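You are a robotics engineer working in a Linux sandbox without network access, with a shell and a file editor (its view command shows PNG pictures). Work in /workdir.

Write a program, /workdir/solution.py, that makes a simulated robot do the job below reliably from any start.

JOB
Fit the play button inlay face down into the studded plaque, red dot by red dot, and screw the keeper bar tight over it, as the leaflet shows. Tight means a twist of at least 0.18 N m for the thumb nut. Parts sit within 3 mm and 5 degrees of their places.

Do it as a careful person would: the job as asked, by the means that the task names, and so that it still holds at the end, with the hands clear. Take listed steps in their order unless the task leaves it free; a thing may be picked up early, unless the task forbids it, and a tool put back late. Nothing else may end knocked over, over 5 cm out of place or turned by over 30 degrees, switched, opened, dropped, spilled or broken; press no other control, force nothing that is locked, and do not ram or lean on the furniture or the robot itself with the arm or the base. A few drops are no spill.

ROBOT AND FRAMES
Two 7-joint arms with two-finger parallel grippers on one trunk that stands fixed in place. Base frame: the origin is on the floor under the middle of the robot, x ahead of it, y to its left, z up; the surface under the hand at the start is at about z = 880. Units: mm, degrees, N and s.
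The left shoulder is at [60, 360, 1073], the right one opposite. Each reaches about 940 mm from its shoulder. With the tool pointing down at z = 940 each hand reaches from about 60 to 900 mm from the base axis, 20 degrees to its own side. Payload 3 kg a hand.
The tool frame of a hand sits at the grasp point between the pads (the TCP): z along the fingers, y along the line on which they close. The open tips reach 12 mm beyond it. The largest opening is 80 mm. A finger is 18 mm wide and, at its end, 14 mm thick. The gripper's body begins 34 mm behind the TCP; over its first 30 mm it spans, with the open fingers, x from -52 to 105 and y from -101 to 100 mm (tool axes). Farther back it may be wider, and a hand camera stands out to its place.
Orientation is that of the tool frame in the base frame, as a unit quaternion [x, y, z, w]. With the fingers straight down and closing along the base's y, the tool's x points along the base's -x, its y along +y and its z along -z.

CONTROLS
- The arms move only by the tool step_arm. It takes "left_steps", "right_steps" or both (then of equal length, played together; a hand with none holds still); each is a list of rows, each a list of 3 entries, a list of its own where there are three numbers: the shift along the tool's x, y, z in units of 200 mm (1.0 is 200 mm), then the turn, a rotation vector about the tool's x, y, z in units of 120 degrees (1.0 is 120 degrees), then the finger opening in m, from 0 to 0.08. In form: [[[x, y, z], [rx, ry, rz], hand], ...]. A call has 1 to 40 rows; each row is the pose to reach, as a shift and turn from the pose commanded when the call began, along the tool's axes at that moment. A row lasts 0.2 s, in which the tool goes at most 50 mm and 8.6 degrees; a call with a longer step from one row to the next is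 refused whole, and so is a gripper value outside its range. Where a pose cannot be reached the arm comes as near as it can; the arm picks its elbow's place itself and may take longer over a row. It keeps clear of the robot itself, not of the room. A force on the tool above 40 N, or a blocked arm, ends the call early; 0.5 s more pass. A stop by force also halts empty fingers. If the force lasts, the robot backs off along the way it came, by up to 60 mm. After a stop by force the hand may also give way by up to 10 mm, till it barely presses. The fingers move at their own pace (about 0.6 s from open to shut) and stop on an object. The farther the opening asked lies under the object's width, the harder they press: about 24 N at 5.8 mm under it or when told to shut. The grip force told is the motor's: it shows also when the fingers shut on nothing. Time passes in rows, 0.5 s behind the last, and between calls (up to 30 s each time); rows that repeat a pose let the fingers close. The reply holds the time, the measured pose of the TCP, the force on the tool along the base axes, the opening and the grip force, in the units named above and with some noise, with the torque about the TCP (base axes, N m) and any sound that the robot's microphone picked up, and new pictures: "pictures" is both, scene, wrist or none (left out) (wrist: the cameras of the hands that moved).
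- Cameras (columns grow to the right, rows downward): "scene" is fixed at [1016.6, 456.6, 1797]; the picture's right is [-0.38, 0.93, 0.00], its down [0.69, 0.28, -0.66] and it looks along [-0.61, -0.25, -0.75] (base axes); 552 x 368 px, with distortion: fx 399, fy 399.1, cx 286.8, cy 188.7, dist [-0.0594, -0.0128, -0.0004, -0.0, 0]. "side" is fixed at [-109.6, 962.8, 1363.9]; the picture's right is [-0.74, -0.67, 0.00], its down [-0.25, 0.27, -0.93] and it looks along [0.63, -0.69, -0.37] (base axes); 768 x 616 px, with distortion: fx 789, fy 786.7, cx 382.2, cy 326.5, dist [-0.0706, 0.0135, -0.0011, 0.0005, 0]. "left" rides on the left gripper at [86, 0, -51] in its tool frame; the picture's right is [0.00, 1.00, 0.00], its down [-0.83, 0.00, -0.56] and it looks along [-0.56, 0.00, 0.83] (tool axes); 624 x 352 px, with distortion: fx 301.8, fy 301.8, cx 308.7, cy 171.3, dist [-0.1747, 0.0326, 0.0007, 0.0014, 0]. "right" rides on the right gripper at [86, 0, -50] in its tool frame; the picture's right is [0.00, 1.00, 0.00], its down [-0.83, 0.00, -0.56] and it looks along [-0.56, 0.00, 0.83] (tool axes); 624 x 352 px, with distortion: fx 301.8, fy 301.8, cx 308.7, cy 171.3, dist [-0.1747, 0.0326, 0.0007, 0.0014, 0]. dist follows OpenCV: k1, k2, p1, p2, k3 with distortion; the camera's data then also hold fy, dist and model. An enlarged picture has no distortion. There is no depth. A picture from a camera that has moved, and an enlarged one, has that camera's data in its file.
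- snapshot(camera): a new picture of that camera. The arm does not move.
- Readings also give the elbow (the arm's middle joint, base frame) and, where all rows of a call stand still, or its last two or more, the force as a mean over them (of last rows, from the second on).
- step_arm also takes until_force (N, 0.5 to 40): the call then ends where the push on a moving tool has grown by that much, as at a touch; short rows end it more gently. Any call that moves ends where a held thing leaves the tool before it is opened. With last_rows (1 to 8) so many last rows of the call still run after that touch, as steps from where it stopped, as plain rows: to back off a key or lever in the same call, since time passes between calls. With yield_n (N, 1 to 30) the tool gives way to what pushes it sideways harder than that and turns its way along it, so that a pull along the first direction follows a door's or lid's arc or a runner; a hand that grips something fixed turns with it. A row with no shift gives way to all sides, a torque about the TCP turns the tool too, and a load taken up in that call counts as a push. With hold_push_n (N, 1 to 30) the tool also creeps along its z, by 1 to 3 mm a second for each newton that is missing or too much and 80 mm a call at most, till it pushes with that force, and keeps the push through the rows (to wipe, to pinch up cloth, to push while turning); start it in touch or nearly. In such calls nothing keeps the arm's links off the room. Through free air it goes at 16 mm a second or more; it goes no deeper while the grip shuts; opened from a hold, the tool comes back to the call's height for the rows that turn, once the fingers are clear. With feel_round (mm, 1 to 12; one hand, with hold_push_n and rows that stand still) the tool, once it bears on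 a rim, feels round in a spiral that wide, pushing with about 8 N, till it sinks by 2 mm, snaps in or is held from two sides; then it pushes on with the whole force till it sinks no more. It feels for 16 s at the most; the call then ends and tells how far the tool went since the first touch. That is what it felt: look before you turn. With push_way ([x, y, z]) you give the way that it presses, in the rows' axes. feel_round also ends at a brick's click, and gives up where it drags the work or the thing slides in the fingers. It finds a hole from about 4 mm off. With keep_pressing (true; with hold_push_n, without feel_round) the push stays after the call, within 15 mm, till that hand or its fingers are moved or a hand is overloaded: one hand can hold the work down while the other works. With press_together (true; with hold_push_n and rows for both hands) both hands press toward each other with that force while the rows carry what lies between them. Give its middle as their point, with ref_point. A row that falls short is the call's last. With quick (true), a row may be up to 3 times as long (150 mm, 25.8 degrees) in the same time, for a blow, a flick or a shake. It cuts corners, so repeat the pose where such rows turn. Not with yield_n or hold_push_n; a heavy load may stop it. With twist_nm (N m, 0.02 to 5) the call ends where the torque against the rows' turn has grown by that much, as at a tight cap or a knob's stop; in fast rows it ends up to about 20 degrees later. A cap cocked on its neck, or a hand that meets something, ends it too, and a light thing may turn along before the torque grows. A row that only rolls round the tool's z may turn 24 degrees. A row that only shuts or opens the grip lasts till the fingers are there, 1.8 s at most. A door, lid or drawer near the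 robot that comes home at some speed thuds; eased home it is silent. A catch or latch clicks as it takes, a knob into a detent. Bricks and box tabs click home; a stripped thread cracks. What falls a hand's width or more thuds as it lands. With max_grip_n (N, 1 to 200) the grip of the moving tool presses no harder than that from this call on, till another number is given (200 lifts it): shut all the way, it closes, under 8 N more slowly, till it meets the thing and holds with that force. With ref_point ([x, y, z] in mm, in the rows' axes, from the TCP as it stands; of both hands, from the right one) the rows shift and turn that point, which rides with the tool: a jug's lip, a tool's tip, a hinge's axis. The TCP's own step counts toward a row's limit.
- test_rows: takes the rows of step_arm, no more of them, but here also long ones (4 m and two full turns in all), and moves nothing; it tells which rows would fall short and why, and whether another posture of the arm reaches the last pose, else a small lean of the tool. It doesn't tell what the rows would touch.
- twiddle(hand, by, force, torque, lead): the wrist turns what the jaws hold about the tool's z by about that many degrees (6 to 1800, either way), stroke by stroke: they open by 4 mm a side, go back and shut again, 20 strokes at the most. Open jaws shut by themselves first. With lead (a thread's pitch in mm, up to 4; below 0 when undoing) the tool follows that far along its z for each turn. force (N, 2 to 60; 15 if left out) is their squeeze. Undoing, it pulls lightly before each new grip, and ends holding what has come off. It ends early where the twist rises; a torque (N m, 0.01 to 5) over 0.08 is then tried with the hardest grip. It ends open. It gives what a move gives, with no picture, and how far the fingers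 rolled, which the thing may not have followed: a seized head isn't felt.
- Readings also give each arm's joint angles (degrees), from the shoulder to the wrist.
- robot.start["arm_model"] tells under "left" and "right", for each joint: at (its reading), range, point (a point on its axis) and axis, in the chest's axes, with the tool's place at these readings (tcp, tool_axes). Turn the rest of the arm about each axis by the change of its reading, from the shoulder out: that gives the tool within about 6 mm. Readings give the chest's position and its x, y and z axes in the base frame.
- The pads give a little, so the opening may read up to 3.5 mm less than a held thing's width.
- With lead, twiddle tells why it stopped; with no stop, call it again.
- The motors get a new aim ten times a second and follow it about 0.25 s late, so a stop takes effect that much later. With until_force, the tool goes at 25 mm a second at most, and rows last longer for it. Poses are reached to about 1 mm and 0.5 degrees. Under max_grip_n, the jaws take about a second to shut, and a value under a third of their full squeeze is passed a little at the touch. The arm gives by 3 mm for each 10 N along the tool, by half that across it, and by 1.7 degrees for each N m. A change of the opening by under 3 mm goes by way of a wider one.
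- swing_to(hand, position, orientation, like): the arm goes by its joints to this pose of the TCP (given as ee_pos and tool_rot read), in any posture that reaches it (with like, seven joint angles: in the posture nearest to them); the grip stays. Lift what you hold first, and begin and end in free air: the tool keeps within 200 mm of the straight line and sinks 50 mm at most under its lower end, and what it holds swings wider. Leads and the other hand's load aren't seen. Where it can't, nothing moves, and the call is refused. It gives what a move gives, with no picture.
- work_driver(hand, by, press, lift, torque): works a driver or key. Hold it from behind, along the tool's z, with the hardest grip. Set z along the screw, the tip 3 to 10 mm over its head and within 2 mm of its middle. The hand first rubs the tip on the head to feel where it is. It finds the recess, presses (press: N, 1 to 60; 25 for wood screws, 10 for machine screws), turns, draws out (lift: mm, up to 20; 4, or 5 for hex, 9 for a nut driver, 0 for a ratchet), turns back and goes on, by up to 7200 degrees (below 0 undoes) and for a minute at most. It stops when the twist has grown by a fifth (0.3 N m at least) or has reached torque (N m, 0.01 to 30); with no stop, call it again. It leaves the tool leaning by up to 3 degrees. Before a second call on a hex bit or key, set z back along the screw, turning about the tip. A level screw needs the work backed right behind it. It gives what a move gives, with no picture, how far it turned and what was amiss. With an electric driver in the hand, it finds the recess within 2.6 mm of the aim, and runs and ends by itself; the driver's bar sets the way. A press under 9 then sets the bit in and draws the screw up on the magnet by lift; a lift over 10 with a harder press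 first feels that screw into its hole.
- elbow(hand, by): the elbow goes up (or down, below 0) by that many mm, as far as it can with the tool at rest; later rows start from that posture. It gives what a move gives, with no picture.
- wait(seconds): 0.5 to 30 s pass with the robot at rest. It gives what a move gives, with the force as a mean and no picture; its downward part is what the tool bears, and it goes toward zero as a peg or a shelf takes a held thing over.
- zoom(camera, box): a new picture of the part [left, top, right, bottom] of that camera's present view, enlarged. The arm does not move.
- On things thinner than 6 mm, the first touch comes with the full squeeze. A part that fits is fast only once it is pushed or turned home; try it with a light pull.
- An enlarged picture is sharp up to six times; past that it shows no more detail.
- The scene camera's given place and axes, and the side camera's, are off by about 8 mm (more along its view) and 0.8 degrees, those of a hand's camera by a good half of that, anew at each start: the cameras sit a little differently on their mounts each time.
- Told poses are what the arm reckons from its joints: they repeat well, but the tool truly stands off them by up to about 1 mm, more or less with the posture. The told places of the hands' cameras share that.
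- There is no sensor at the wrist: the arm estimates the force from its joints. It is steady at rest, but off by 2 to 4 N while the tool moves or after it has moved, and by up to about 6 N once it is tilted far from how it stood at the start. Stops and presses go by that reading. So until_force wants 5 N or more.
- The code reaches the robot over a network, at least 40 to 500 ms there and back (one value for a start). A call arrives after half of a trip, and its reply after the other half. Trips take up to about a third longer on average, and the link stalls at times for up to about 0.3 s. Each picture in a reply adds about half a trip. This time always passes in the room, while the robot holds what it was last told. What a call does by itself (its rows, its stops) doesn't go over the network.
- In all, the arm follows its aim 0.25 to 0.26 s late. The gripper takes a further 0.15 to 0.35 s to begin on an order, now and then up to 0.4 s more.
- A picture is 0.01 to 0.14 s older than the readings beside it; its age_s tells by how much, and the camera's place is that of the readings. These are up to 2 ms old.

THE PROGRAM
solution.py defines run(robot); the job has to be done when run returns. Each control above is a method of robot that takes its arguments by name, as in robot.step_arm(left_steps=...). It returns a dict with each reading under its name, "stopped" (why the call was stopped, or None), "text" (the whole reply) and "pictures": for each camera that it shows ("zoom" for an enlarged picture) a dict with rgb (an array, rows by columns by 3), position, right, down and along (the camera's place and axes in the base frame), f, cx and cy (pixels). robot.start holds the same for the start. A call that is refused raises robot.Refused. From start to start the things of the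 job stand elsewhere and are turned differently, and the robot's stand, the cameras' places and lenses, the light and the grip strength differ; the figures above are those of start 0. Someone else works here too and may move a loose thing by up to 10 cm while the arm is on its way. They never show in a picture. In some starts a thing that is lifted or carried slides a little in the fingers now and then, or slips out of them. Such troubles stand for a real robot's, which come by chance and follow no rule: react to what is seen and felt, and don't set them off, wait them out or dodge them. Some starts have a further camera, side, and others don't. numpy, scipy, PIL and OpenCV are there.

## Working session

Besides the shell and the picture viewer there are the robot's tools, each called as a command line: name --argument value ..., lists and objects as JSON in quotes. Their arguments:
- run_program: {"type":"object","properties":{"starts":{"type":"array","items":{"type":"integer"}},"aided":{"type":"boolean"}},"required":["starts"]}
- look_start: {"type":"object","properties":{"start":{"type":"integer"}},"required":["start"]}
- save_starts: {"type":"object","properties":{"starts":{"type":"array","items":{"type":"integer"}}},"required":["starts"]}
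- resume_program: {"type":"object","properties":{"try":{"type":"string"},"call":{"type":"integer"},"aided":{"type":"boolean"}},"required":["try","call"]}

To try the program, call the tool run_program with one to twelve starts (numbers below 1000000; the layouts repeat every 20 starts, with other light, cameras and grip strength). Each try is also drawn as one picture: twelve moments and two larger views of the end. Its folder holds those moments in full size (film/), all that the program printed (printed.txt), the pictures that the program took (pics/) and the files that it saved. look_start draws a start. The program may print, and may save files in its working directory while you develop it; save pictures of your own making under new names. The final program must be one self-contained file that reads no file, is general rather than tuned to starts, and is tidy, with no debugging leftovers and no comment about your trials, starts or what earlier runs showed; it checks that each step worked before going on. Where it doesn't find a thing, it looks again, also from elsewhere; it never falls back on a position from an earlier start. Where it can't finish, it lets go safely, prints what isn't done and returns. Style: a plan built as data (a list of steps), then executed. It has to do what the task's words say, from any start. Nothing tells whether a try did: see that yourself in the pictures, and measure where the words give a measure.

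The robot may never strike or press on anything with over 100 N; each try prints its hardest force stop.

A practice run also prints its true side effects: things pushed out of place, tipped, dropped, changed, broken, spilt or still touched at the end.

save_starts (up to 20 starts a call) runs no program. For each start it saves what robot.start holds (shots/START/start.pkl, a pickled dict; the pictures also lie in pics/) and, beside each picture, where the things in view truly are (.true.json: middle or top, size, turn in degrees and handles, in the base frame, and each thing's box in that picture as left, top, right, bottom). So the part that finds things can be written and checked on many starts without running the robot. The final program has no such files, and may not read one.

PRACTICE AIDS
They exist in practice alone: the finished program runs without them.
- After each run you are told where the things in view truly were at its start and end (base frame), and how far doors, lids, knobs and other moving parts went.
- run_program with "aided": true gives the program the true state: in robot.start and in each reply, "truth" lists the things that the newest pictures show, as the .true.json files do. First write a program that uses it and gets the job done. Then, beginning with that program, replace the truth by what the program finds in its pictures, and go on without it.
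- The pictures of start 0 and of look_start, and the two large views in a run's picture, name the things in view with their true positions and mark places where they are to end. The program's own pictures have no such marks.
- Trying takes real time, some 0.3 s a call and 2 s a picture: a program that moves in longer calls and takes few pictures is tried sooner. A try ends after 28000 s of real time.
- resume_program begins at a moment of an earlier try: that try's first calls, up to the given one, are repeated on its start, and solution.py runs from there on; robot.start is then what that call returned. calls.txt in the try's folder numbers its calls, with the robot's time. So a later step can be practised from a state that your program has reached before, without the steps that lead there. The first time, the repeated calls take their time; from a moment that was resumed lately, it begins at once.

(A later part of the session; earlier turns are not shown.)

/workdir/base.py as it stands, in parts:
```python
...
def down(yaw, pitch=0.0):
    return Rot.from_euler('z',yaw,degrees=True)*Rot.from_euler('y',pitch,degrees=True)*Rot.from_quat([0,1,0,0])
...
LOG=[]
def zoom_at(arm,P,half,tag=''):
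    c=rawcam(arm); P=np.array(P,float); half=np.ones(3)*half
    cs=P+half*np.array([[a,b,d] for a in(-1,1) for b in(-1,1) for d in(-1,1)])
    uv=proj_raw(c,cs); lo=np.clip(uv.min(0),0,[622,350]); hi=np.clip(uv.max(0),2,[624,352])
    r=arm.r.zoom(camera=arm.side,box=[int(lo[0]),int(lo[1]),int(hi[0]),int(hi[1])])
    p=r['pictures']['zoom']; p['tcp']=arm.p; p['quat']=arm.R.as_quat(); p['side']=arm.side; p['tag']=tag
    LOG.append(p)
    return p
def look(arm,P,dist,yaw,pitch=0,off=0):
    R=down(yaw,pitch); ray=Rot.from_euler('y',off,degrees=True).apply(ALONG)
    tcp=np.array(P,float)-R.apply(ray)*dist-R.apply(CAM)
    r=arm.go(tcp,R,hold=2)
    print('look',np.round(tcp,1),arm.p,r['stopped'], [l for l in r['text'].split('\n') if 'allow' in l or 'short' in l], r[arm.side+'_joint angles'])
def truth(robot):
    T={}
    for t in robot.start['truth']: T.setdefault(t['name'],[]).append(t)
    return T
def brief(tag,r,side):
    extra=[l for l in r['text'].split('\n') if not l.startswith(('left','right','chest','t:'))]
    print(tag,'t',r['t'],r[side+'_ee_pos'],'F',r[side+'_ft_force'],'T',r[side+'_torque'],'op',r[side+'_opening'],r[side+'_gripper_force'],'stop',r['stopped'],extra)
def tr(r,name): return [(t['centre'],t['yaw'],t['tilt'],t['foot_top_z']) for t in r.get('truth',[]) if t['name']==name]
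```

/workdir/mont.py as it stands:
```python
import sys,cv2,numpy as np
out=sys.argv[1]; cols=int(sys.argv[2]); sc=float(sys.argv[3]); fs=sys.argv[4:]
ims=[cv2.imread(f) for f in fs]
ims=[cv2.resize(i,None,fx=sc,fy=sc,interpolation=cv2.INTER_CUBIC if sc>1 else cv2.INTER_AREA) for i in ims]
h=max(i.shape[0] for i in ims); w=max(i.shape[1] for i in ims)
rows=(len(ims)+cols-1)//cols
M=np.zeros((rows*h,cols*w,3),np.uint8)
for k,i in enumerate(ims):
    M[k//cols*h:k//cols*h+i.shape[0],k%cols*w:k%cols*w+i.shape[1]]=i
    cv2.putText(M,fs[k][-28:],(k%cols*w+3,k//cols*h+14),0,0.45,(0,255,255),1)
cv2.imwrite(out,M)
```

View /workdir/v/a.png

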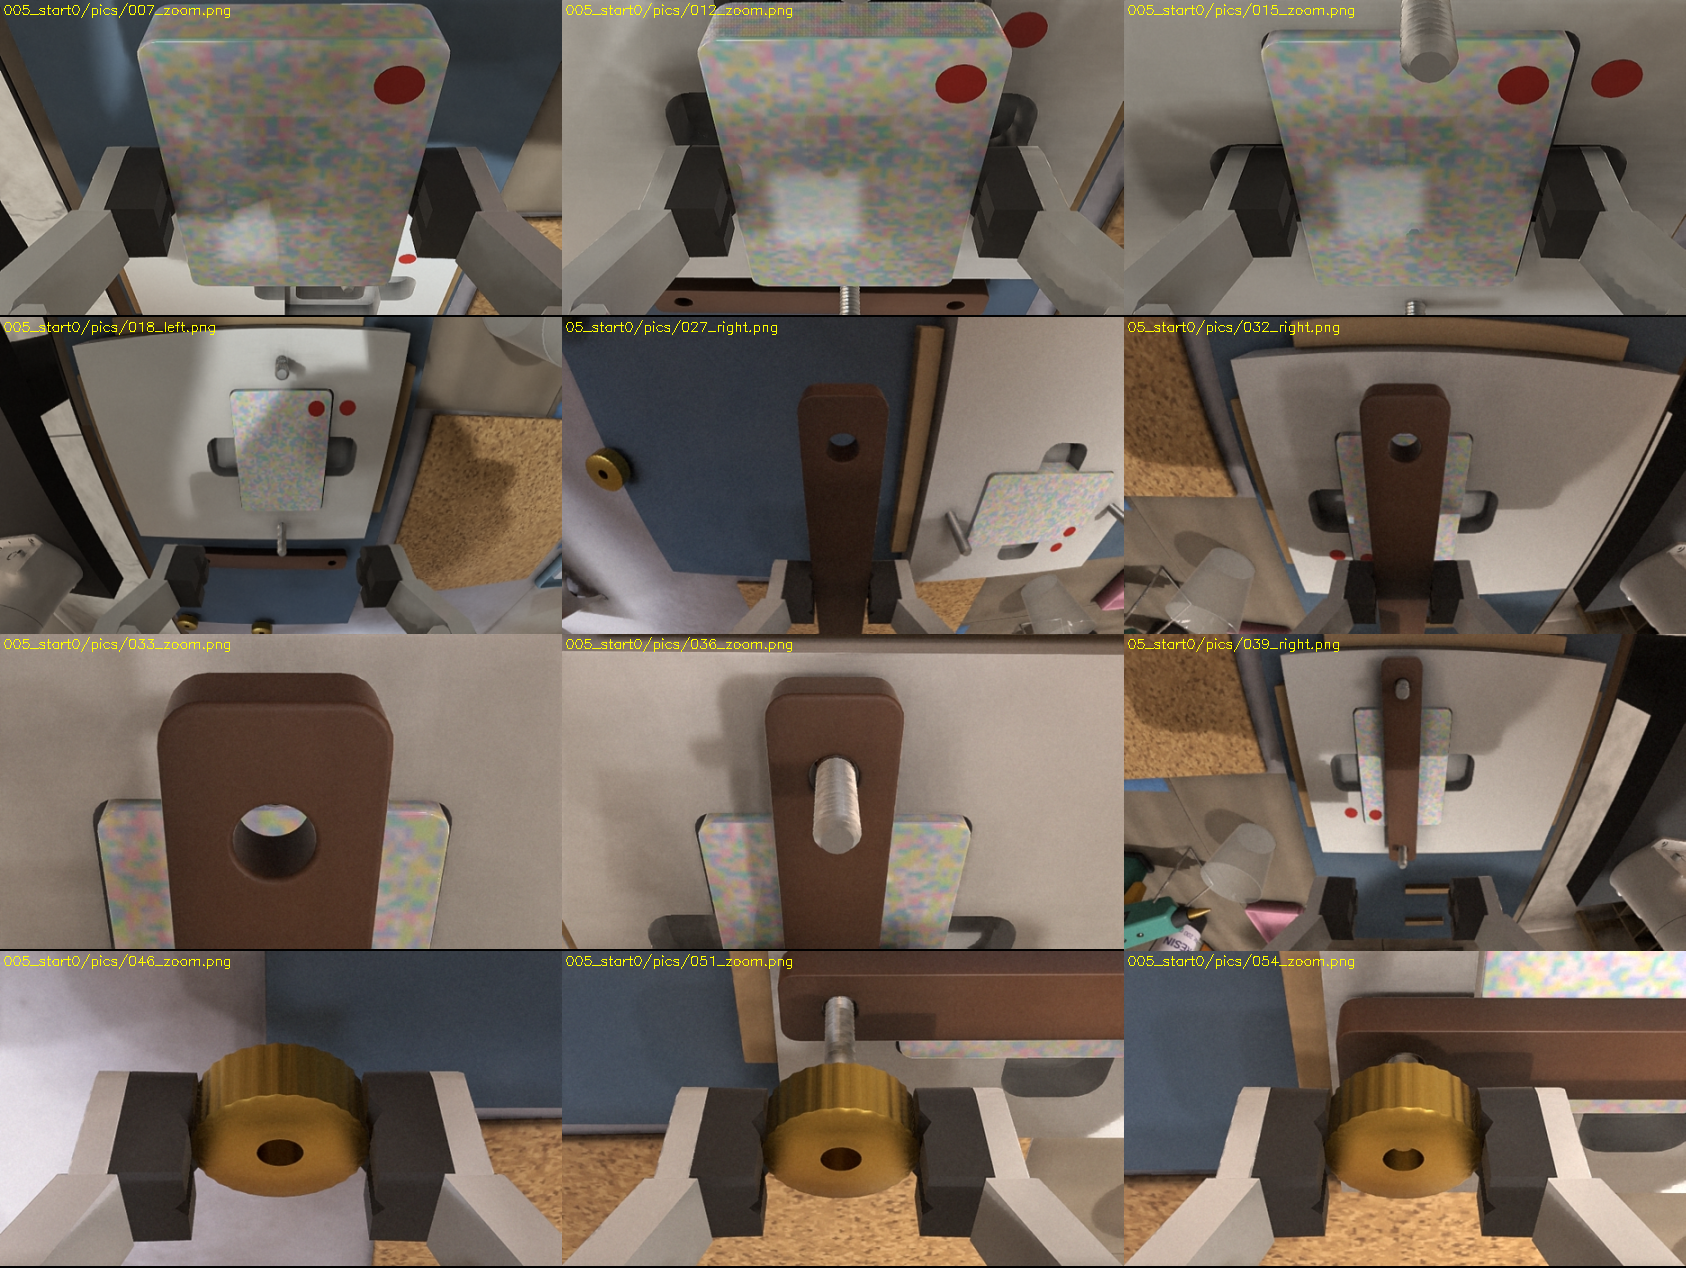

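```bash
cd /workdir; cat > base2.py <<'E'
from base import *
import os,sys
from scipy.spatial.transform import Slerp
START=int(os.getcwd().split('start')[-1]) if 'start' in os.getcwd() else -1
sys.stdout=open('dbg.txt','w',buffering=1)
def rv(v): return Rot.from_rotvec(v,degrees=True)
class Arm2(Arm):
    def __init__(s,robot,side):
        super().__init__(robot,side); s.cp=s.p; s.cR=s.R
    def rows(s,way):
        rows=[];p,R=s.cp,s.cR
        for q,Q,g,step in way:
            q=np.array(q,float); w=(R.inv()*Q).as_rotvec(degrees=True)
            n=int(max(1,np.ceil(np.linalg.norm(q-p)/step),np.ceil(np.linalg.norm(w)/8)))
            for k in range(1,n+1):
                rows.append([list(s.cR.inv().apply(p+(q-p)*k/n-s.cp)/200),list((s.cR.inv()*R*rv(w*k/n)).as_rotvec(degrees=True)/120),g])
            p,R=q,Q
        return rows,p,R
    def go(s,p,R=None,grip=None,step=45,hold=1,tag='go',**kw):
        R=s.cR if R is None else R
        if grip is not None: s.grip=grip
        rows,p,R=s.rows([(p,R,s.grip,step)]); rows+=[rows[-1]]*hold
        s.last=r=s.r.step_arm(**{s.side+'_steps':rows},**kw); s.cp,s.cR=p,R
        s.rep(tag)
        if r['stopped']: s.cp=s.p; s.cR=s.R
        return r
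    def rep(s,tag):
        r=s.last;side=s.side
        extra=[l[:150] for l in r['text'].split('\n') if not l.startswith(('left','right','chest','t:'))]
        print(tag,side[0],'t',r['t'],s.p,'e',(s.p-s.cp).round(1),(s.R*s.cR.inv()).as_rotvec(degrees=True).round(1),'F',r[side+'_ft_force'],'Tz',r[side+'_torque'][2],'op',r[side+'_opening'],r[side+'_gripper_force'],'j',np.round(r[side+'_joint angles']).astype(int),extra)
    def hand(s,g,hold=2,**kw): return s.go(s.cp,s.cR,g,hold=hold,tag='hand',**kw)
    def roll(s,a,dz=0,pre=0,step=23.5,post=0,**kw):
        n=int(np.ceil(abs(a)/step))
        rows=[[[0,0,0],[0,0,0],s.grip]]*pre+[[[0,0,dz*k/n/200],[0,0,a*k/n/120],s.grip] for k in range(1,n+1)]
        rows+=[rows[-1]]*post
        s.last=r=s.r.step_arm(**{s.side+'_steps':rows},**kw); s.cp=s.cp+s.cR.apply([0,0,dz]); s.cR=s.cR*rv([0,0,a]); s.rep('roll')
        if r['stopped']: s.cR=s.R
        return r
    def sync(s,r): s.last=r; s.rep('sync'); s.cp=s.p; s.cR=s.R
def see(robot,side,name):
    r=robot.snapshot(camera=side); print('   TRUE',name,tr(r,name)); return [t for t in r['truth'] if t['name']==name]
E
cat > solution.py <<'E'
import sys; sys.path.insert(0,'/workdir')
from base2 import *
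def run(robot):
    T=truth(robot)
    L=Arm2(robot,'left'); R=Arm2(robot,'right')
    pl=np.array(T['studded plaque'][0]['centre']); pk=np.array([pl[0]+25,pl[1],914])
    if START in(1,11):
        L.go([500,330,1280],down(0))
        b=T['keeper bar'][0]; c=np.array(b['centre']); Q=down(b['yaw']%180)
        x=379.5 if START==1 else 379
        g=np.array([x,c[1],907.])
        R.go(g+[0,0,60],Q,0.04); R.go(g+[0,0,10],Q); R.go(g+[0,0,-3],Q,step=2,until_force=6); R.go(R.cp+[0,0,.7],Q); zoom_at(R,R.p,40)
        R.hand(0.0,4,max_grip_n=8); zoom_at(R,R.p,40); see(robot,'right','keeper bar'); R.hand(0.0,2,max_grip_n=200)
        z=R.cp[2]; R.go(R.cp+[0,0,30],Q); see(robot,'right','keeper bar')
        s=np.array([pl[0]-70,pl[1]-170,z+15]); R.go(s+[0,0,15],Q); R.go(s+[0,0,-3],Q,step=2,until_force=6)
        R.hand(0.04); see(robot,'right','keeper bar'); R.go(R.cp+[26,0,0],Q,step=4); R.go(R.cp+[0,0,80]); see(robot,'right','keeper bar')
    if START==9:
        L.go([500,330,1280],down(0))
        n=[n for n in T['thumb nut'] if n['tilt']][0]; c=np.array(n['centre']); Q=down(90)
        g=np.array([c[0],c[1]-2,896.]); R.go(g+[0,0,60],Q,0.04); R.go(g,Q,step=5,until_force=6); R.hand(0.0); zoom_at(R,R.p,20)
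        R.go(R.cp+[0,0,40]); see(robot,'right','thumb nut')
        Q=Rot.from_euler('x',-20,degrees=True)*Q; s=np.array([pl[0]+30,pl[1]-205,912]); R.go(s+[0,0,20],Q); see(robot,'right','thumb nut')
        R.go(s+[0,0,-5],Q,step=2,until_force=6); R.go(R.cp+[0,0,.5]); R.hand(0.04); R.go(R.cp+[0,0,70],down(90)); see(robot,'right','thumb nut')
    if START==14:
        L.go([500,330,1280],down(0))
        n=[n for n in T['thumb nut'] if n['tilt']][0]; c=np.array(n['centre']); Q=down(90)
        g=np.array([c[0],c[1],894.]); R.go(g+[0,0,60],Q,0.04); R.go(g,Q,step=5,until_force=6); R.hand(0.0); R.go(R.cp+[0,0,200]); zoom_at(R,R.p,20)
        m=np.array([500,0,1200.])
        QR=Rot.from_matrix(np.array([[0,0,1],[1,0,0],[0,1,0]]).T); QL=Rot.from_matrix(np.array([[-1,0,0],[0,0,-1],[0,-1,0]]).T)
        print(QR.apply(np.eye(3)),QL.apply(np.eye(3)))
        R.go(m+[0,-200,0],Rot.from_euler('x',45,degrees=True)*down(0)); R.go(m+[0,-200,0],Rot.from_euler('x',90,degrees=True)*down(0)); R.go(m+[0,-6,0])
        QL=Rot.from_euler('x',-90,degrees=True)*down(-90)
        L.go(m+[0,200,0],QL,0.05); L.go(m+[0,70,0]); see(robot,'left','thumb nut'); L.go(m+[0,4,0],step=5,until_force=6); robot.snapshot(camera='side'); see(robot,'left','thumb nut')
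        L.hand(0.0); R.hand(0.05); R.go(R.cp+[0,-100,0]); zoom_at(L,L.p,20); L.go([500,150,1150],down(0)); see(robot,'left','thumb nut')
    if START==5:
        def fine(A,p,Q):
            A.go(p,Q); A.go(p,Q,hold=2)
        c=np.array(T['play button inlay'][0]['centre']); Q=down(-90)
        L.go(c+[0,0,60],Q,0.072); L.go(c+[0,0,9],Q); L.hand(0.); L.go(c+[0,0,70],Q)
        L.go(pk+[0,0,60],Q); fine(L,pk+[0,0,20],Q); L.go(pk+[0,0,1],Q,step=2,until_force=8)
        L.hand(0.059); L.go(L.cp+[0,0,80],Q); see(robot,'left','play button inlay'); L.go([450,330,1280],down(0),0.08)
        b=T['keeper bar'][0]; c=np.array(b['centre']); Q=down(0)
        R.go(c+[0,0,60],Q,0.036); R.go(c+[0,0,9.5],Q); R.hand(0.); R.go(c+[0,0,70],Q)
        Q=down(90); R.go(pk+[0,0,60],Q); fine(R,pk+[0,0,44],Q); R.go(pk+[0,0,12],Q,step=2,until_force=8); R.hand(0.035); R.go(R.cp+[0,0,80],Q); see(robot,'right','keeper bar')
        for n,s in zip(T['thumb nut'],(-1,1)):
            c=np.array(n['centre']); Q=down(0); st=pk+[0,57*s,27]
            R.go(c+[0,0,80],Q,0.045); R.go(c+[0,0,9],Q); R.hand(0.); R.go(c+[0,0,80],Q)
            Q=down(90); R.go(st+[0,0,40],Q); R.go(st+[0,0,40],down(190)); fine(R,st+[0,0,20],R.cR)
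            R.go(st+[0,0,-5],step=1.5,until_force=6); see(robot,'right','thumb nut')
            for k in range(7 if s<0 else 9):
                r=R.roll(260,0.72,twist_nm=0.2); see(robot,'right','thumb nut')
                if r['stopped']: break
                R.grip=0.034; R.roll(-260,0,pre=1); R.hand(0.,hold=0)
            if r['stopped']:
                R.sync(robot.wait(seconds=1)); R.hand(0.034); R.sync(robot.wait(seconds=1))
                R.sync(robot.twiddle(hand='right',by=180,force=15,torque=0.3,lead=1.0)); see(robot,'right','thumb nut')
            R.hand(0.045); R.go(R.cp+[0,0,60]); R.go(R.cp,down(90)); see(robot,'right','keeper bar')
    pickle.dump(LOG,open('log.pkl','wb'))
E
```

```text
(no output)
```

run_program --starts '[1,11,9,14,5]' --aided true

```text
start 1: the program ran to its end; ended at 26 s after 19 calls; force stops 0; side effects: none; picture: runs/007_start1/film.png
truly, at the start (base frame, mm): play button inlay middle [505.0, 195.0, 908.0], turned -90.0 degrees; keeper bar middle [379.0, -141.0, 890.0], turned 89.0 degrees; thumb nut middle [625.0, -231.0, 890.0], turned 174.0 degrees; thumb nut middle [498.0, -167.0, 901.0], turned -173.0 degrees; painted plaque middle [639.0, -473.0, 936.0], turned -90.0 degrees; paint pyramid middle [576.0, -430.0, 903.0], turned -91.0 degrees; paint pyramid middle [698.0, -420.0, 903.0], turned -52.0 degrees; paint pyramid middle [593.0, -535.0, 903.0], turned -79.0 degrees; mixing cup middle [675.0, 115.0, 908.0], turned -90.0 degrees; glue gun switch middle [843.0, 165.0, 1001.0], slid to 0.0 (shut 0.0, open 8.0); paint pyramid middle [717.0, -534.0, 903.0], turned -82.0 degrees; studded plaque middle [505.0, 20.0, 918.0], turned -90.0 degrees; hot glue gun middle [824.0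, 165.0, 949.0], turned 180.0 degrees; lid middle [850.0, 285.0, 1008.0], turned -80.0 degrees; button kit board middle [505.0, 20.0, 892.0], turned -90.0 degrees; glue gun trigger middle [829.0, 165.0, 935.0], slid to -0.0 (shut 0.0, open 10.0)
truly, at the end (base frame, mm): play button inlay middle [505.0, 195.0, 908.0], turned -90.0 degrees; keeper bar middle [449.0, -150.0, 899.0], turned 89.0 degrees; thumb nut middle [625.0, -231.0, 890.0], turned 174.0 degrees; thumb nut middle [498.0, -167.0, 901.0], turned -173.0 degrees; studded plaque middle [505.0, 20.0, 918.0], turned -90.0 degrees; button kit board middle [505.0, 20.0, 892.0], turned -90.0 degrees; paint pyramid middle [576.0, -430.0, 903.0], turned -91.0 degrees; cork mat middle [750.0, -75.0, 882.0], turned -88.0 degrees; mixing cup middle [675.0, 115.0, 908.0], turned -90.0 degrees; paint pyramid middle [698.0, -420.0, 903.0], turned -52.0 degrees; painted plaque middle [639.0, -473.0, 936.0], turned -90.0 degrees; play button leaflet middle [525.0, 575.0, 1013.0], turned -87.0 degrees; paint pyramid middle [593.0, -535.0, 903.0], turned -79.0 degrees; resin mould middle [690.0, 275.0, 888.0], turned -90.0 degrees; lid middle [850.0, 285.0, 1008.0], turned -80.0 degrees
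truly, parts that move: glue gun switch slides from 0 (shut) to 8 (open) mm: 0 at the start, 0 to 0 on the way, 0 at the end; glue gun trigger slides from 0 (shut) to 10 (open) mm: -0 at the start, -0 to -0 on the way, -0 at the end

start 11: the program ran to its end; ended at 28 s after 19 calls; force stops 0; side effects: none; picture: runs/007_start11/film.png
truly, at the start (base frame, mm): play button inlay middle [505.0, 145.0, 908.0], turned -90.0 degrees; keeper bar middle [384.0, -206.0, 891.0], turned -89.0 degrees; thumb nut middle [486.0, -307.0, 886.0], turned -126.0 degrees; thumb nut middle [556.0, -320.0, 886.0], turned 108.0 degrees; mixing cup middle [675.0, 65.0, 908.0], turned -90.0 degrees; studded plaque middle [505.0, -30.0, 918.0], turned -90.0 degrees; button kit board middle [505.0, -30.0, 892.0], turned -90.0 degrees; glue gun switch middle [843.0, 115.0, 1001.0], slid to 0.0 (shut 0.0, open 8.0); hot glue gun middle [824.0, 115.0, 949.0], turned 180.0 degrees; glue gun trigger middle [829.0, 115.0, 935.0], slid to -0.0 (shut 0.0, open 10.0); cork mat middle [750.0, -125.0, 882.0], turned -88.0 degrees; paint pyramid middle [576.0, -480.0, 903.0], turned -91.0 degrees; painted plaque middle [639.0, -523.0, 936.0], turned -90.0 degrees; resin mould middle [690.0, 225.0, 888.0], turned -90.0 degrees; lid middle [850.0, 235.0, 1008.0], turned -80.0 degrees; paint pyramid middle [593.0, -585.0, 903.0], turned -79.0 degrees
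truly, at the end (base frame, mm): play button inlay middle [505.0, 145.0, 908.0], turned -90.0 degrees; keeper bar middle [384.0, -206.0, 884.0], turned -90.0 degrees; thumb nut middle [486.0, -307.0, 886.0], turned -126.0 degrees; thumb nut middle [556.0, -320.0, 886.0], turned 108.0 degrees; studded plaque middle [505.0, -30.0, 918.0], turned -90.0 degrees; button kit board middle [505.0, -30.0, 892.0], turned -90.0 degrees; paint pyramid middle [576.0, -480.0, 903.0], turned -91.0 degrees; cork mat middle [750.0, -125.0, 882.0], turned -88.0 degrees; play button leaflet middle [502.0, 470.0, 1013.0], turned -86.0 degrees; mixing cup middle [675.0, 65.0, 908.0], turned -90.0 degrees; paint pyramid middle [698.0, -470.0, 903.0], turned -52.0 degrees; painted plaque middle [639.0, -523.0, 936.0], turned -90.0 degrees; paint pyramid middle [593.0, -585.0, 903.0], turned -79.0 degrees; lid middle [685.0, 535.0, 936.0], turned -90.0 degrees
truly, parts that move: glue gun switch slides from 0 (shut) to 8 (open) mm: 0 at the start, 0 to 0 on the way, 0 at the end; glue gun trigger slides from 0 (shut) to 10 (open) mm: -0 at the start, -0 to -0 on the way, -0 at the end

start 9: the program ran to its end; ended at 26 s after 14 calls; force stops 0; side effects: none; picture: runs/007_start9/film.png
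truly, at the start (base frame, mm): play button inlay middle [505.0, 245.0, 908.0], turned -90.0 degrees; keeper bar middle [505.0, -65.0, 899.0], turned 0.0 degrees; thumb nut middle [496.0, -200.0, 892.0], turned 22.0 degrees; thumb nut middle [428.0, 185.0, 901.0], turned -60.0 degrees; studded plaque middle [505.0, 70.0, 918.0], turned -90.0 degrees; button kit board middle [505.0, 70.0, 892.0], turned -90.0 degrees; mixing cup middle [675.0, 165.0, 908.0], turned -90.0 degrees; cork mat middle [750.0, -25.0, 882.0], turned -89.0 degrees; resin mould middle [690.0, 325.0, 888.0], turned -90.0 degrees; paint pyramid middle [698.0, -370.0, 903.0], turned -52.0 degrees; painted plaque middle [639.0, -423.0, 936.0], turned -90.0 degrees; paint pyramid middle [576.0, -380.0, 903.0], turned -91.0 degrees; play button leaflet middle [497.0, 610.0, 1013.0], turned -89.0 degrees; glue gun switch middle [843.0, 215.0, 1001.0], slid to 0.0 (shut 0.0, open 8.0); lid middle [850.0, 335.0, 1008.0], turned -80.0 degrees; silver tile middle [940.0, -95.0, 887.0], turned -92.0 degrees
truly, at the end (base frame, mm): play button inlay middle [505.0, 245.0, 908.0], turned -90.0 degrees; keeper bar middle [505.0, -65.0, 899.0], turned 0.0 degrees; thumb nut middle [535.0, -129.0, 901.0], turned 29.0 degrees; thumb nut middle [428.0, 185.0, 901.0], turned -60.0 degrees; studded plaque middle [505.0, 70.0, 918.0], turned -90.0 degrees; button kit board middle [505.0, 70.0, 892.0], turned -90.0 degrees; paint pyramid middle [576.0, -380.0, 903.0], turned -91.0 degrees; cork mat middle [750.0, -25.0, 882.0], turned -89.0 degrees; paint pyramid middle [698.0, -370.0, 903.0], turned -52.0 degrees; painted plaque middle [639.0, -423.0, 936.0], turned -90.0 degrees; mixing cup middle [675.0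, 165.0, 908.0], turned -90.0 degrees; paint pyramid middle [593.0, -485.0, 903.0], turned -79.0 degrees; paint pyramid middle [717.0, -484.0, 903.0], turned -82.0 degrees; silver tile middle [940.0, -95.0, 887.0], turned -92.0 degrees; play button leaflet middle [497.0, 610.0, 1013.0], turned -89.0 degrees; parts tray middle [940.0, -40.0, 886.0], turned -92.0 degrees
truly, parts that move: glue gun switch slides from 0 (shut) to 8 (open) mm: 0 at the start, 0 to 0 on the way, 0 at the end

start 14: the program ran to its end; ended at 38 s after 21 calls; force stops 0; side effects: pb nut1 is still touched; picture: runs/007_start14/film.png
truly, at the start (base frame, mm): play button inlay middle [655.0, 145.0, 908.0], turned -90.0 degrees; keeper bar middle [607.0, -183.0, 899.0], turned 9.0 degrees; thumb nut middle [694.0, -263.0, 901.0], turned 131.0 degrees; thumb nut middle [569.0, -325.0, 886.0], turned -149.0 degrees; studded plaque middle [655.0, -30.0, 918.0], turned -90.0 degrees; button kit board middle [655.0, -30.0, 892.0], turned -90.0 degrees; paint pyramid middle [726.0, -480.0, 903.0], turned -91.0 degrees; painted plaque middle [789.0, -523.0, 936.0], turned -90.0 degrees; mixing cup middle [825.0, 65.0, 908.0], turned -90.0 degrees; resin mould middle [840.0, 225.0, 888.0], turned -90.0 degrees; paint pyramid middle [743.0, -585.0, 903.0], turned -79.0 degrees; paint pyramid middle [848.0, -470.0, 903.0], turned -52.0 degrees; play button leaflet middle [649.0, 508.0, 1013.0], turned -88.0 degrees
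truly, at the end (base frame, mm): play button inlay middle [655.0, 145.0, 908.0], turned -90.0 degrees; keeper bar middle [607.0, -183.0, 899.0], turned 9.0 degrees; thumb nut middle [694.0, -263.0, 901.0], turned 131.0 degrees; thumb nut middle [500.0, 151.0, 1148.0], turned -31.0 degrees; studded plaque middle [655.0, -30.0, 918.0], turned -90.0 degrees; button kit board middle [655.0, -30.0, 892.0], turned -90.0 degrees; mixing cup middle [825.0, 65.0, 908.0], turned -90.0 degrees; play button leaflet middle [649.0, 508.0, 1013.0], turned -88.0 degrees; resin mould middle [840.0, 225.0, 888.0], turned -90.0 degrees

start 5: the program ran to its end; ended at 254 s after 115 calls; force stops 0; side effects: none; picture: runs/007_start5/film.png
truly, at the start (base frame, mm): play button inlay middle [505.0, 195.0, 908.0], turned -90.0 degrees; keeper bar middle [505.0, -115.0, 899.0], turned 0.0 degrees; thumb nut middle [401.0, -170.0, 901.0], turned -68.0 degrees; thumb nut middle [568.0, -239.0, 901.0], turned -34.0 degrees; mixing cup middle [675.0, 115.0, 908.0], turned -90.0 degrees; studded plaque middle [505.0, 20.0, 918.0], turned -90.0 degrees; paint pyramid middle [576.0, -430.0, 903.0], turned -91.0 degrees; button kit board middle [505.0, 20.0, 892.0], turned -90.0 degrees; painted plaque middle [639.0, -473.0, 936.0], turned -90.0 degrees; glue gun switch middle [843.0, 165.0, 1001.0], slid to 0.0 (shut 0.0, open 8.0); resin mould middle [690.0, 275.0, 888.0], turned -90.0 degrees; lid middle [850.0, 285.0, 1008.0], turned -80.0 degrees; paint pyramid middle [698.0, -420.0, 903.0], turned -52.0 degrees; hot glue gun middle [824.0, 165.0, 949.0], turned 180.0 degrees; glue gun trigger middle [829.0, 165.0, 935.0], slid to -0.0 (shut 0.0, open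 10.0); paint pyramid middle [593.0, -535.0, 903.0], turned -79.0 degrees
truly, at the end (base frame, mm): play button inlay middle [531.0, 19.0, 910.0], turned -90.0 degrees; keeper bar middle [530.0, 19.0, 920.0], turned 90.0 degrees; thumb nut middle [490.0, -16.0, 920.0], turned -67.0 degrees; thumb nut middle [519.0, 136.0, 901.0], turned 106.0 degrees; studded plaque middle [506.0, 20.0, 918.0], turned -90.0 degrees; button kit board middle [505.0, 20.0, 892.0], turned -90.0 degrees; mixing cup middle [675.0, 115.0, 908.0], turned -90.0 degrees; resin mould middle [690.0, 275.0, 888.0], turned -90.0 degrees; cork mat middle [750.0, -75.0, 882.0], turned -88.0 degrees; glue gun trigger middle [829.0, 165.0, 935.0], slid to -0.0 (shut 0.0, open 10.0); glue gun switch middle [843.0, 165.0, 1001.0], slid to 0.0 (shut 0.0, open 8.0); hot glue gun middle [824.0, 165.0, 949.0], turned 180.0 degrees; lid middle [850.0, 285.0, 1008.0], turned -80.0 degrees; play button leaflet middle [511.0, 533.0, 1013.0], turned -98.0 degrees; resin bottle middle [850.0, 285.0, 946.0], turned -80.0 degrees; opal play button middle [940.0, -35.0, 887.0], turned -92.0 degrees
truly, parts that move: glue gun switch slides from 0 (shut) to 8 (open) mm: 0 at the start, 0 to 0 on the way, 0 at the end; glue gun trigger slides from 0 (shut) to 10 (open) mm: -0 at the start, -0 to -0 on the way, -0 at the end
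```

```bash
cd /workdir; for s in 1 11 9 14; do echo == $s; cut -c1-260 runs/007_start$s/dbg.txt; done
```

```text
== 1
go l t 2.2 [ 499.8  330.4 1280. ] e [-0.2  0.4  0. ] [0. 0. 0.] F [0.9, -1.9, 1.2] Tz 0.03 op 80.0 0.0 j [ 10 -20  -5 109  -2  91   5] []
go r t 5.3 [ 379.6 -140.5  966.8] e [ 0.1  0.5 -0.2] [-0.2 -0.1  0. ] F [1.7, 0.4, 1.1] Tz -0.2 op 40.0 0.0 j [ 25 -19  10 156   4  43 -58] []
go r t 6.5 [ 379.7 -141.1  916.6] e [ 0.2 -0.1 -0.4] [-0.2 -0.1 -0.1] F [0.0, 0.2, 1.3] Tz -0.24 op 40.0 0.0 j [ 24 -11  11 158   4  34 -57] []
go r t 8.7 [ 380.  -141.   907.1] e [0.5 0.  3.1] [-0.2 -0.2 -0.1] F [1.2, -0.5, 2.4] Tz -0.32 op 40.0 0.1 j [ 24 -10  11 158   3  32 -57] ["stopped in row 8 (right hand): the force on the tool changed by as much as was asked; the commanded pose now lies on th
go r t 9.6 [ 379.8 -140.6  908.5] e [-0.2  0.4  0.7] [-0.2 -0.2 -0.1] F [0.3, 0.2, 1.0] Tz -0.41 op 40.0 0.0 j [ 24 -10  11 158   3  32 -57] []
hand r t 13.7 [ 379.8 -140.6  908.4] e [-0.2  0.4  0.6] [-0.2 -0.1 -0.1] F [-0.1, -0.3, 0.9] Tz -0.38 op 8.2 11.0 j [ 24 -10  11 158   3  32 -57] []
   TRUE keeper bar [([380.0, -141.0, 890.0], 89.0, 89, [880.0, 900.0])]
hand r t 15.2 [ 379.8 -140.6  908.4] e [-0.2  0.4  0.6] [-0.2 -0.1 -0.1] F [-0.1, -0.3, 0.7] Tz -0.4 op 8.2 11.0 j [ 24 -10  11 158   3  32 -57] []
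go r t 16.2 [ 379.8 -140.7  938.1] e [-0.2  0.3  0.3] [-0.2 -0.2 -0.1] F [1.1, 0.6, -1.0] Tz -0.34 op 8.2 10.8 j [ 25 -15  10 157   4  38 -57] []
   TRUE keeper bar [([380.0, -141.0, 920.0], 89.0, 89, [910.0, 930.0])]
go r t 17.5 [ 435.  -150.3  938.2] e [ 0.  -0.3  0.4] [-0.2 -0.1 -0.1] F [0.5, 1.2, 0.9] Tz -0.2 op 8.2 10.5 j [ 22  -8   8 150   2  38 -61] []
go r t 20.0 [ 435.1 -149.8  923.3] e [0.1 0.2 3.5] [-0.2  0.  -0.1] F [-0.1, -0.4, 1.5] Tz -0.13 op 8.2 10.4 j [ 22  -6   8 150   1  36 -60] ["stopped in row 9 (right hand): the force on the tool changed by as much as was asked; the commanded pose now lies on 
hand r t 21.8 [ 435.1 -149.8  923.2] e [ 0.   0.  -0.1] [-0.1 -0.1  0. ] F [0.1, -0.2, 1.1] Tz -0.13 op 40.3 0.1 j [ 22  -6   8 150   1  36 -60] []
   TRUE keeper bar [([435.0, -150.0, 905.0], 89.0, 90, [895.0, 915.0])]
go r t 24.2 [ 460.9 -149.5  923. ] e [-0.2  0.3 -0.3] [-0.2 -0.1 -0.1] F [-0.8, 0.0, 1.1] Tz -0.24 op 40.3 0.1 j [ 21  -2   7 146   0  36 -61] []
go r t 25.6 [ 460.1 -150.1 1003.1] e [-1.  -0.3 -0.2] [ 0.3 -0.  -0.1] F [1.0, -0.3, 0.0] Tz -0.08 op 40.3 0.0 j [ 21 -11   7 142   2  49 -63] []
   TRUE keeper bar [([449.0, -150.0, 899.0], 89.0, 0, [895.0, 904.0])]
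== 11
go l t 2.7 [ 499.4  330.1 1279.9] e [-0.6  0.1 -0.1] [ 0.  -0.1  0.1] F [0.7, 0.2, -0.9] Tz -0.02 op 80.0 0.0 j [ 14 -20  -8 109  -3  91   7] []
go r t 6.0 [ 379.1 -205.6  966.3] e [ 0.1  0.4 -0.7] [-0.1 -0.2  0.3] F [-0.2, 0.7, -0.5] Tz 0.11 op 40.0 0.0 j [ 26 -25   0 161   0  44 -65] []
go r t 7.2 [ 379.6 -205.6  917. ] e [0.6 0.4 0. ] [ 0.  -0.2  0.2] F [-0.7, -0.1, -0.3] Tz 0.08 op 40.0 0.0 j [ 26 -17   0 164   0  33 -65] []
go r t 9.4 [ 379.3 -205.9  906.8] e [0.3 0.1 2.8] [ 0.  -0.2  0.2] F [-1.0, -0.9, 0.0] Tz 0.1 op 40.0 0.0 j [ 26 -15   0 164   0  31 -65] ["stopped in row 7 (right hand): the force on the tool changed by as much as was asked; the commanded pose now lies on the
go r t 10.5 [ 379.3 -205.8  907.3] e [ 0.   0.1 -0.2] [-0.1  0.2 -0.2] F [-1.7, -0.2, -0.8] Tz -0.01 op 40.0 0.0 j [ 26 -15   0 164   0  32 -65] []
hand r t 15.1 [ 379.2 -205.8  907.3] e [-0.1  0.1 -0.2] [-0.1  0.2 -0.2] F [-1.7, 0.2, -0.5] Tz 0.03 op 0.0 14.9 j [ 26 -15   0 164   0  32 -65] []
   TRUE keeper bar [([384.0, -206.0, 884.0], -90.0, 0, [880.0, 889.0])]
hand r t 16.9 [ 379.2 -205.8  907.3] e [-0.1  0.1 -0.2] [-0.1  0.2 -0.2] F [-1.7, 0.2, -0.5] Tz 0.03 op 0.0 13.7 j [ 26 -15   0 164   0  32 -65] []
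go r t 17.9 [ 378.9 -206.   937.8] e [-0.4 -0.1  0.3] [-0.1  0.1 -0.2] F [-1.8, 0.6, -1.0] Tz -0.07 op 0.0 14.2 j [ 26 -21   0 163   0  38 -65] []
   TRUE keeper bar [([384.0, -206.0, 884.0], -90.0, 0, [880.0, 889.0])]
go r t 19.5 [ 434.8 -200.1  937.4] e [-0.2 -0.1 -0.1] [-0.1  0.2 -0.2] F [-1.5, -0.4, -0.4] Tz 0.0 op 0.0 15.4 j [ 24 -11  -1 154   0  38 -67] []
go r t 22.2 [ 434.8 -200.5  919.7] e [-0.2 -0.5  0.2] [-0.1  0.2 -0.2] F [-1.0, 0.0, -1.1] Tz 0.08 op 0.0 14.4 j [ 24  -8  -1 154   0  34 -67] []
hand r t 24.1 [ 434.8 -200.5  919.8] e [-0.2 -0.5  0.3] [-0.1  0.2 -0.2] F [-1.0, 0.2, -1.0] Tz 0.07 op 40.0 0.1 j [ 24  -8  -1 154   0  34 -67] []
   TRUE keeper bar [([384.0, -206.0, 884.0], -90.0, 0, [880.0, 889.0])]
go r t 26.6 [ 460.6 -200.1  919.3] e [-0.4 -0.1 -0.2] [-0.1  0.2 -0.2] F [-0.8, 0.2, -1.3] Tz 0.08 op 40.0 0.0 j [ 24  -5  -2 150   0  35 -69] []
go r t 27.9 [ 460.9 -200.   999.3] e [-0.1  0.  -0.2] [-0.1  0.1 -0.2] F [-0.7, -0.2, -2.0] Tz -0.15 op 40.0 0.1 j [ 24 -14  -2 146  -1  49 -68] []
   TRUE keeper bar [([384.0, -206.0, 884.0], -90.0, 0, [880.0, 889.0])]
== 9
go l t 1.6 [ 499.9  330.3 1280.7] e [-0.1  0.3  0.7] [0.  0.1 0. ] F [1.3, -1.9, -0.7] Tz -0.25 op 80.0 0.0 j [  2 -20   2 109   1  91   3] []
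go r t 5.3 [ 496.  -201.4  956.1] e [0.  0.6 0.1] [-0.3  0.  -0.1] F [-0.6, 1.1, 0.2] Tz -0.21 op 40.1 0.0 j [ 14  -4   6 142   0  42 -70] []
go r t 8.8 [ 495.8 -201.4  896.1] e [-0.2  0.6  0.1] [-0.3  0.  -0.2] F [-0.4, 0.7, 1.0] Tz -0.18 op 40.1 0.1 j [ 13   3   6 144  -1  32 -69] []
hand r t 11.0 [ 495.8 -201.4  896.3] e [-0.2  0.6  0.3] [-0.3  0.  -0.2] F [-0.6, 0.8, 0.7] Tz -0.22 op 24.9 37.4 j [ 13   3   7 144  -1  32 -69] []
go r t 13.1 [ 495.8 -201.6  936.3] e [-0.2  0.4  0.3] [-0.3  0.  -0.2] F [-1.4, 1.1, 0.1] Tz -0.23 op 24.9 37.9 j [ 13  -2   7 143   0  39 -70] []
   TRUE thumb nut [([496.0, -200.0, 932.0], 22.0, 56, [914.0, 950.0]), ([428.0, 185.0, 901.0], -60.0, 0, [895.0, 908.0])]
go r t 15.8 [ 534.8 -134.6  932. ] e [-0.2  0.4  0. ] [-0.  -0.  -0.2] F [-0.5, -0.4, -0.7] Tz -0.12 op 24.9 37.9 j [ 20  13  10 123 -23  57 -44] []
   TRUE thumb nut [([535.0, -134.0, 927.0], 30.0, 37, [911.0, 943.0]), ([428.0, 185.0, 901.0], -60.0, 0, [895.0, 908.0])]
go r t 20.2 [ 534.6 -134.9  909.5] e [-0.4  0.1  2.5] [-0.  -0.  -0.2] F [0.2, -1.2, 0.7] Tz -0.1 op 24.9 38.2 j [ 20  15  10 124 -24  55 -43] ["stopped in row 14 (right hand): the force on the tool changed by as much as was asked; the commanded pose now lies 
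go r t 21.6 [ 534.6 -134.9  909.5] e [ 0.   0.  -0.5] [0. 0. 0.] F [0.0, -1.3, 0.8] Tz -0.09 op 24.9 38.7 j [ 20  15  10 124 -24  55 -43] []
hand r t 23.5 [ 534.6 -134.9  909.5] e [ 0.   0.  -0.5] [0. 0. 0.] F [0.0, -1.0, 0.6] Tz -0.07 op 39.7 0.0 j [ 20  15  10 124 -24  55 -43] []
go r t 25.4 [ 535.1 -134.8  980.5] e [0.5 0.1 0.5] [ 0.1 -0.1  0.2] F [0.1, 1.0, -0.2] Tz -0.1 op 39.7 0.0 j [ 13   3  12 130  -1  48 -64] []
   TRUE thumb nut [([535.0, -129.0, 901.0], 29.0, 0, [895.0, 908.0]), ([428.0, 185.0, 901.0], -60.0, 0, [895.0, 908.0])]
== 14
go l t 2.0 [ 499.9  330.3 1280.5] e [-0.1  0.3  0.5] [0. 0. 0.] F [1.1, 0.0, -2.6] Tz -0.03 op 80.0 0.0 j [ 10 -20  -5 109  -2  91   5] []
go r t 5.2 [ 568.8 -325.4  953.9] e [-0.2 -0.4 -0.1] [ 0.2 -0.   0.2] F [-1.4, -1.0, -1.9] Tz -0.03 op 40.0 0.0 j [  6   3  -2 134   0  43 -86] []
go r t 8.4 [ 569.4 -325.1  893.8] e [ 0.4 -0.1 -0.2] [ 0.2 -0.   0.2] F [-1.8, 0.3, 1.0] Tz 0.08 op 40.0 0.0 j [  6  10  -2 135   1  35 -87] []
hand r t 10.1 [ 569.4 -325.1  893.8] e [ 0.4 -0.1 -0.2] [ 0.2 -0.   0.2] F [-1.7, -0.3, 0.4] Tz 0.06 op 25.0 25.9 j [  6  10  -2 135   1  35 -87] []
go r t 11.9 [ 568.2 -324.9 1094.5] e [-0.8  0.1  0.5] [ 0.2 -0.   0.2] F [-3.1, 0.5, -1.1] Tz -0.07 op 25.0 26.1 j [  6  -8  -2 124   0  64 -86] []
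[[0. 0. 1.]
 [1. 0. 0.]
 [0. 1. 0.]] [[-1.  0.  0.]
 [ 0.  0. -1.]
 [ 0. -1.  0.]]
go r t 15.5 [ 499.6 -200.7 1200.1] e [-0.4 -0.7  0.1] [0.  0.  0.3] F [-3.4, 0.2, -1.8] Tz -0.37 op 25.0 26.1 j [  4 -21   0 129  47  75 -10] []
go r t 17.6 [ 500.  -200.6 1200.4] e [ 0.  -0.6  0.4] [-0.2  0.1 -0.1] F [-4.9, -1.0, -1.5] Tz -0.46 op 25.0 25.8 j [  8 -14 -14 138  84  93 -34] []
go r t 19.5 [ 500.1   -6.2 1199.8] e [ 0.1 -0.2 -0.2] [-0.3  0.1 -0.1] F [-4.8, -1.5, -0.8] Tz -0.42 op 25.0 26.2 j [ 20  -9   2 133 102  72 -36] []
go l t 23.4 [ 500.2  200.4 1199.4] e [ 0.2  0.4 -0.6] [-0. -0.  0.] F [0.5, 0.8, -2.1] Tz -0.06 op 50.0 0.1 j [  72  -42  -66  140   62   61 -116] []
go l t 24.8 [ 499.4   70.1 1199.9] e [-0.6  0.1 -0.1] [ 0.1  0.2 -0.1] F [1.1, -0.9, -1.5] Tz -0.08 op 50.0 0.1 j [  89  -36  -64  137   78   49 -124] []
   TRUE thumb nut [([694.0, -263.0, 901.0], 131.0, 0, [895.0, 908.0]), ([500.0, 2.0, 1200.0], 179.0, 90, [1182.0, 1217.0])]
go l t 28.6 [ 499.8    4.1 1199.8] e [-0.2  0.1 -0.2] [-0.   0.1 -0.1] F [1.4, -0.1, -1.0] Tz 0.01 op 50.0 0.0 j [ 101  -30  -68  132   87   46 -128] []
   TRUE thumb nut [([694.0, -263.0, 901.0], 131.0, 0, [895.0, 908.0]), ([500.0, 1.0, 1200.0], 179.0, 90, [1182.0, 1217.0])]
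hand l t 30.7 [ 499.9    4.2 1199.7] e [-0.1  0.2 -0.3] [-0.   0.2  0. ] F [1.4, -0.2, -1.1] Tz -0.01 op 24.6 26.4 j [ 101  -30  -68  132   87   46 -128] []
hand r t 32.3 [ 500.    -6.  1199.6] e [ 0.   0.  -0.4] [-0.2  0.1 -0.1] F [-5.4, -1.7, -1.6] Tz -0.5 op 50.0 0.0 j [ 20  -9   2 133 103  72 -36] []
go r t 33.7 [ 499.7 -105.9 1200.2] e [-0.3  0.1  0.2] [-0.2 -0.  -0.2] F [-4.4, -1.9, -0.2] Tz -0.37 op 50.0 0.0 j [ 14 -14  -6 138  93  82 -35] []
go l t 37.7 [ 500.1  150.1 1149.8] e [ 0.1  0.1 -0.2] [ 0.1 -0.2  0.1] F [0.8, -0.1, -0.3] Tz 0.0 op 24.5 26.2 j [ 26 -13   0 122   0  71  26] []
   TRUE thumb nut [([694.0, -263.0, 901.0], 131.0, 0, [895.0, 908.0]), ([500.0, 150.0, 1148.0], -31.0, 1, [1141.0, 1154.0])]
```

```bash
cd /workdir; sed -n '24,48p' runs/007_start5/dbg.txt | cut -c1-230; python3 mont.py v/a.png 3 0.9 runs/007_start11/pics/*zoom.png  $(ls runs/007_start5/pics/*right.png | sed -n '3,6p')
```

```text
go r t 50.0 [ 401.  -169.8  980.9] e [ 0.   0.2 -0.1] [-0.1 -0.2 -0.1] F [-1.1, 0.4, -0.7] Tz 0.03 op 45.4 0.0 j [  8 -21  22 154  10  46  21] []
go r t 51.5 [ 401.6 -169.2  910.3] e [0.6 0.8 0.3] [ 0.1 -0.1  0. ] F [-0.9, -1.1, 0.0] Tz -0.06 op 45.4 0.0 j [  6 -10  24 157   8  32  23] []
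hand r t 53.4 [ 401.5 -169.2  910.4] e [0.5 0.8 0.4] [ 0.1 -0.1  0. ] F [-1.4, -0.7, 0.3] Tz -0.12 op 24.4 25.1 j [  6 -10  24 157   8  32  23] []
go r t 54.9 [ 401.  -169.4  980.9] e [ 0.   0.6 -0.1] [ 0.1 -0.1  0.1] F [-0.5, -0.4, -1.0] Tz -0.12 op 24.4 25.2 j [  8 -21  22 154  11  46  21] []
go r t 58.4 [530.4 -37.2 980.8] e [ 0.4 -0.2 -0.2] [-0.2 -0.2 -0.2] F [-2.0, -1.3, -0.7] Tz 0.05 op 24.4 25.6 j [ 13  10  22 120  -5  50 -52] []
go r t 62.0 [530.5 -36.9 981. ] e [0.5 0.1 0. ] [-0.  -0.  -0.4] F [0.1, -0.2, -1.5] Tz -0.03 op 24.4 24.6 j [   4   11   31  120   -8   51 -150] []
go r t 63.3 [530.1 -36.8 961.2] e [0.1 0.2 0.2] [-0.  -0.   0.1] F [-0.1, -1.3, -0.3] Tz -0.09 op 24.4 25.6 j [   5   13   31  121   -9   48 -149] []
go r t 64.8 [530.1 -36.8 961.2] e [0.1 0.2 0.2] [-0.  -0.   0.1] F [-0.2, -0.9, 0.0] Tz -0.03 op 24.4 25.2 j [   5   13   31  121   -9   48 -149] []
go r t 67.0 [530.  -36.5 956.4] e [ 0.   0.5 20.4] [-0.  -0.   0.1] F [0.0, 0.1, 0.8] Tz -0.18 op 24.4 24.7 j [   5   14   31  121  -10   48 -149] ["stopped in row 7 (right hand): the force on the tool changed by as much as was as
   TRUE thumb nut [([532.0, -36.0, 948.0], 119.0, 0, [941.0, 954.0]), ([568.0, -239.0, 901.0], -34.0, 0, [895.0, 908.0])]
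roll r t 71.0 [531.  -36.4 956.2] e [1.  0.1 0.5] [0.1 0.1 0.3] F [-0.2, -1.7, 2.8] Tz 0.02 op 24.4 24.7 j [ 30  12   4 121  -1  47 105] []
   TRUE thumb nut [([531.0, -35.0, 948.0], -140.0, 0, [941.0, 954.0]), ([568.0, -239.0, 901.0], -34.0, 0, [895.0, 908.0])]
roll r t 75.5 [530.  -36.5 955.2] e [ 0.   0.  -0.5] [0.2 0.  0.5] F [-0.3, -0.1, 1.1] Tz 0.01 op 34.3 0.0 j [   4   14   32  121  -10   47 -149] []
hand r t 77.0 [530.3 -36.7 955.3] e [ 0.3 -0.2 -0.4] [ 0.2  0.  -0. ] F [0.0, -0.4, 0.9] Tz -0.12 op 0.0 18.0 j [   4   14   32  121  -10   47 -149] []
roll r t 80.4 [530.6 -37.2 954.5] e [ 0.6 -0.7 -0.5] [ 0.2  0.  -0.1] F [0.2, -0.9, 0.9] Tz -0.1 op 0.0 18.4 j [ 30  12   5 121  -1  47 106] []
   TRUE thumb nut [([490.0, -17.0, 920.0], -67.0, 180, [914.0, 927.0]), ([568.0, -239.0, 901.0], -34.0, 0, [895.0, 908.0])]
roll r t 84.9 [530.6 -36.8 954.9] e [ 0.6 -0.3 -0.1] [0.  0.  0.1] F [-0.9, -0.5, -0.5] Tz -0.1 op 34.0 0.1 j [   3   14   32  121  -10   47 -149] []
hand r t 86.4 [530.5 -36.8 954.8] e [ 0.5 -0.3 -0.2] [ 0.   0.  -0.2] F [0.1, -0.7, -0.4] Tz -0.21 op 0.0 19.0 j [   3   14   32  121  -10   47 -148] []
roll r t 89.7 [529.7 -36.8 954.7] e [-0.3 -0.3  0.5] [-0.2 -0.1 -0.5] F [0.3, -0.5, -0.4] Tz 0.07 op 0.0 19.3 j [ 30  12   5 121  -2  47 106] []
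   TRUE thumb nut [([490.0, -17.0, 920.0], -67.0, 180, [914.0, 927.0]), ([568.0, -239.0, 901.0], -34.0, 0, [895.0, 908.0])]
roll r t 94.1 [530.3 -36.3 954. ] e [ 0.3  0.2 -0.2] [-0.2 -0.1  0.5] F [-0.8, -1.6, -0.8] Tz -0.07 op 34.0 0.0 j [   3   14   33  121  -11   47 -149] []
hand r t 95.6 [530.2 -36.2 953.9] e [ 0.2  0.3 -0.3] [-0.1 -0.1  0. ] F [-0.5, -1.6, -0.5] Tz -0.04 op 0.0 19.4 j [   3   14   33  121  -11   47 -148] []
roll r t 98.9 [530.3 -36.8 953.6] e [ 0.3 -0.3  0.1] [ 0.  -0.2 -0.4] F [-1.2, 0.6, -0.3] Tz -0.15 op 0.0 19.9 j [ 30  12   5 121  -2  46 106] []
   TRUE thumb nut [([490.0, -17.0, 920.0], -67.0, 180, [914.0, 927.0]), ([568.0, -239.0, 901.0], -34.0, 0, [895.0, 908.0])]
roll r t 103.3 [530.2 -36.9 953.2] e [ 0.2 -0.4 -0.3] [ 0.  -0.3  0.3] F [-0.5, -0.7, 0.1] Tz -0.04 op 34.0 0.0 j [   2   14   33  121  -11   47 -148] []
```

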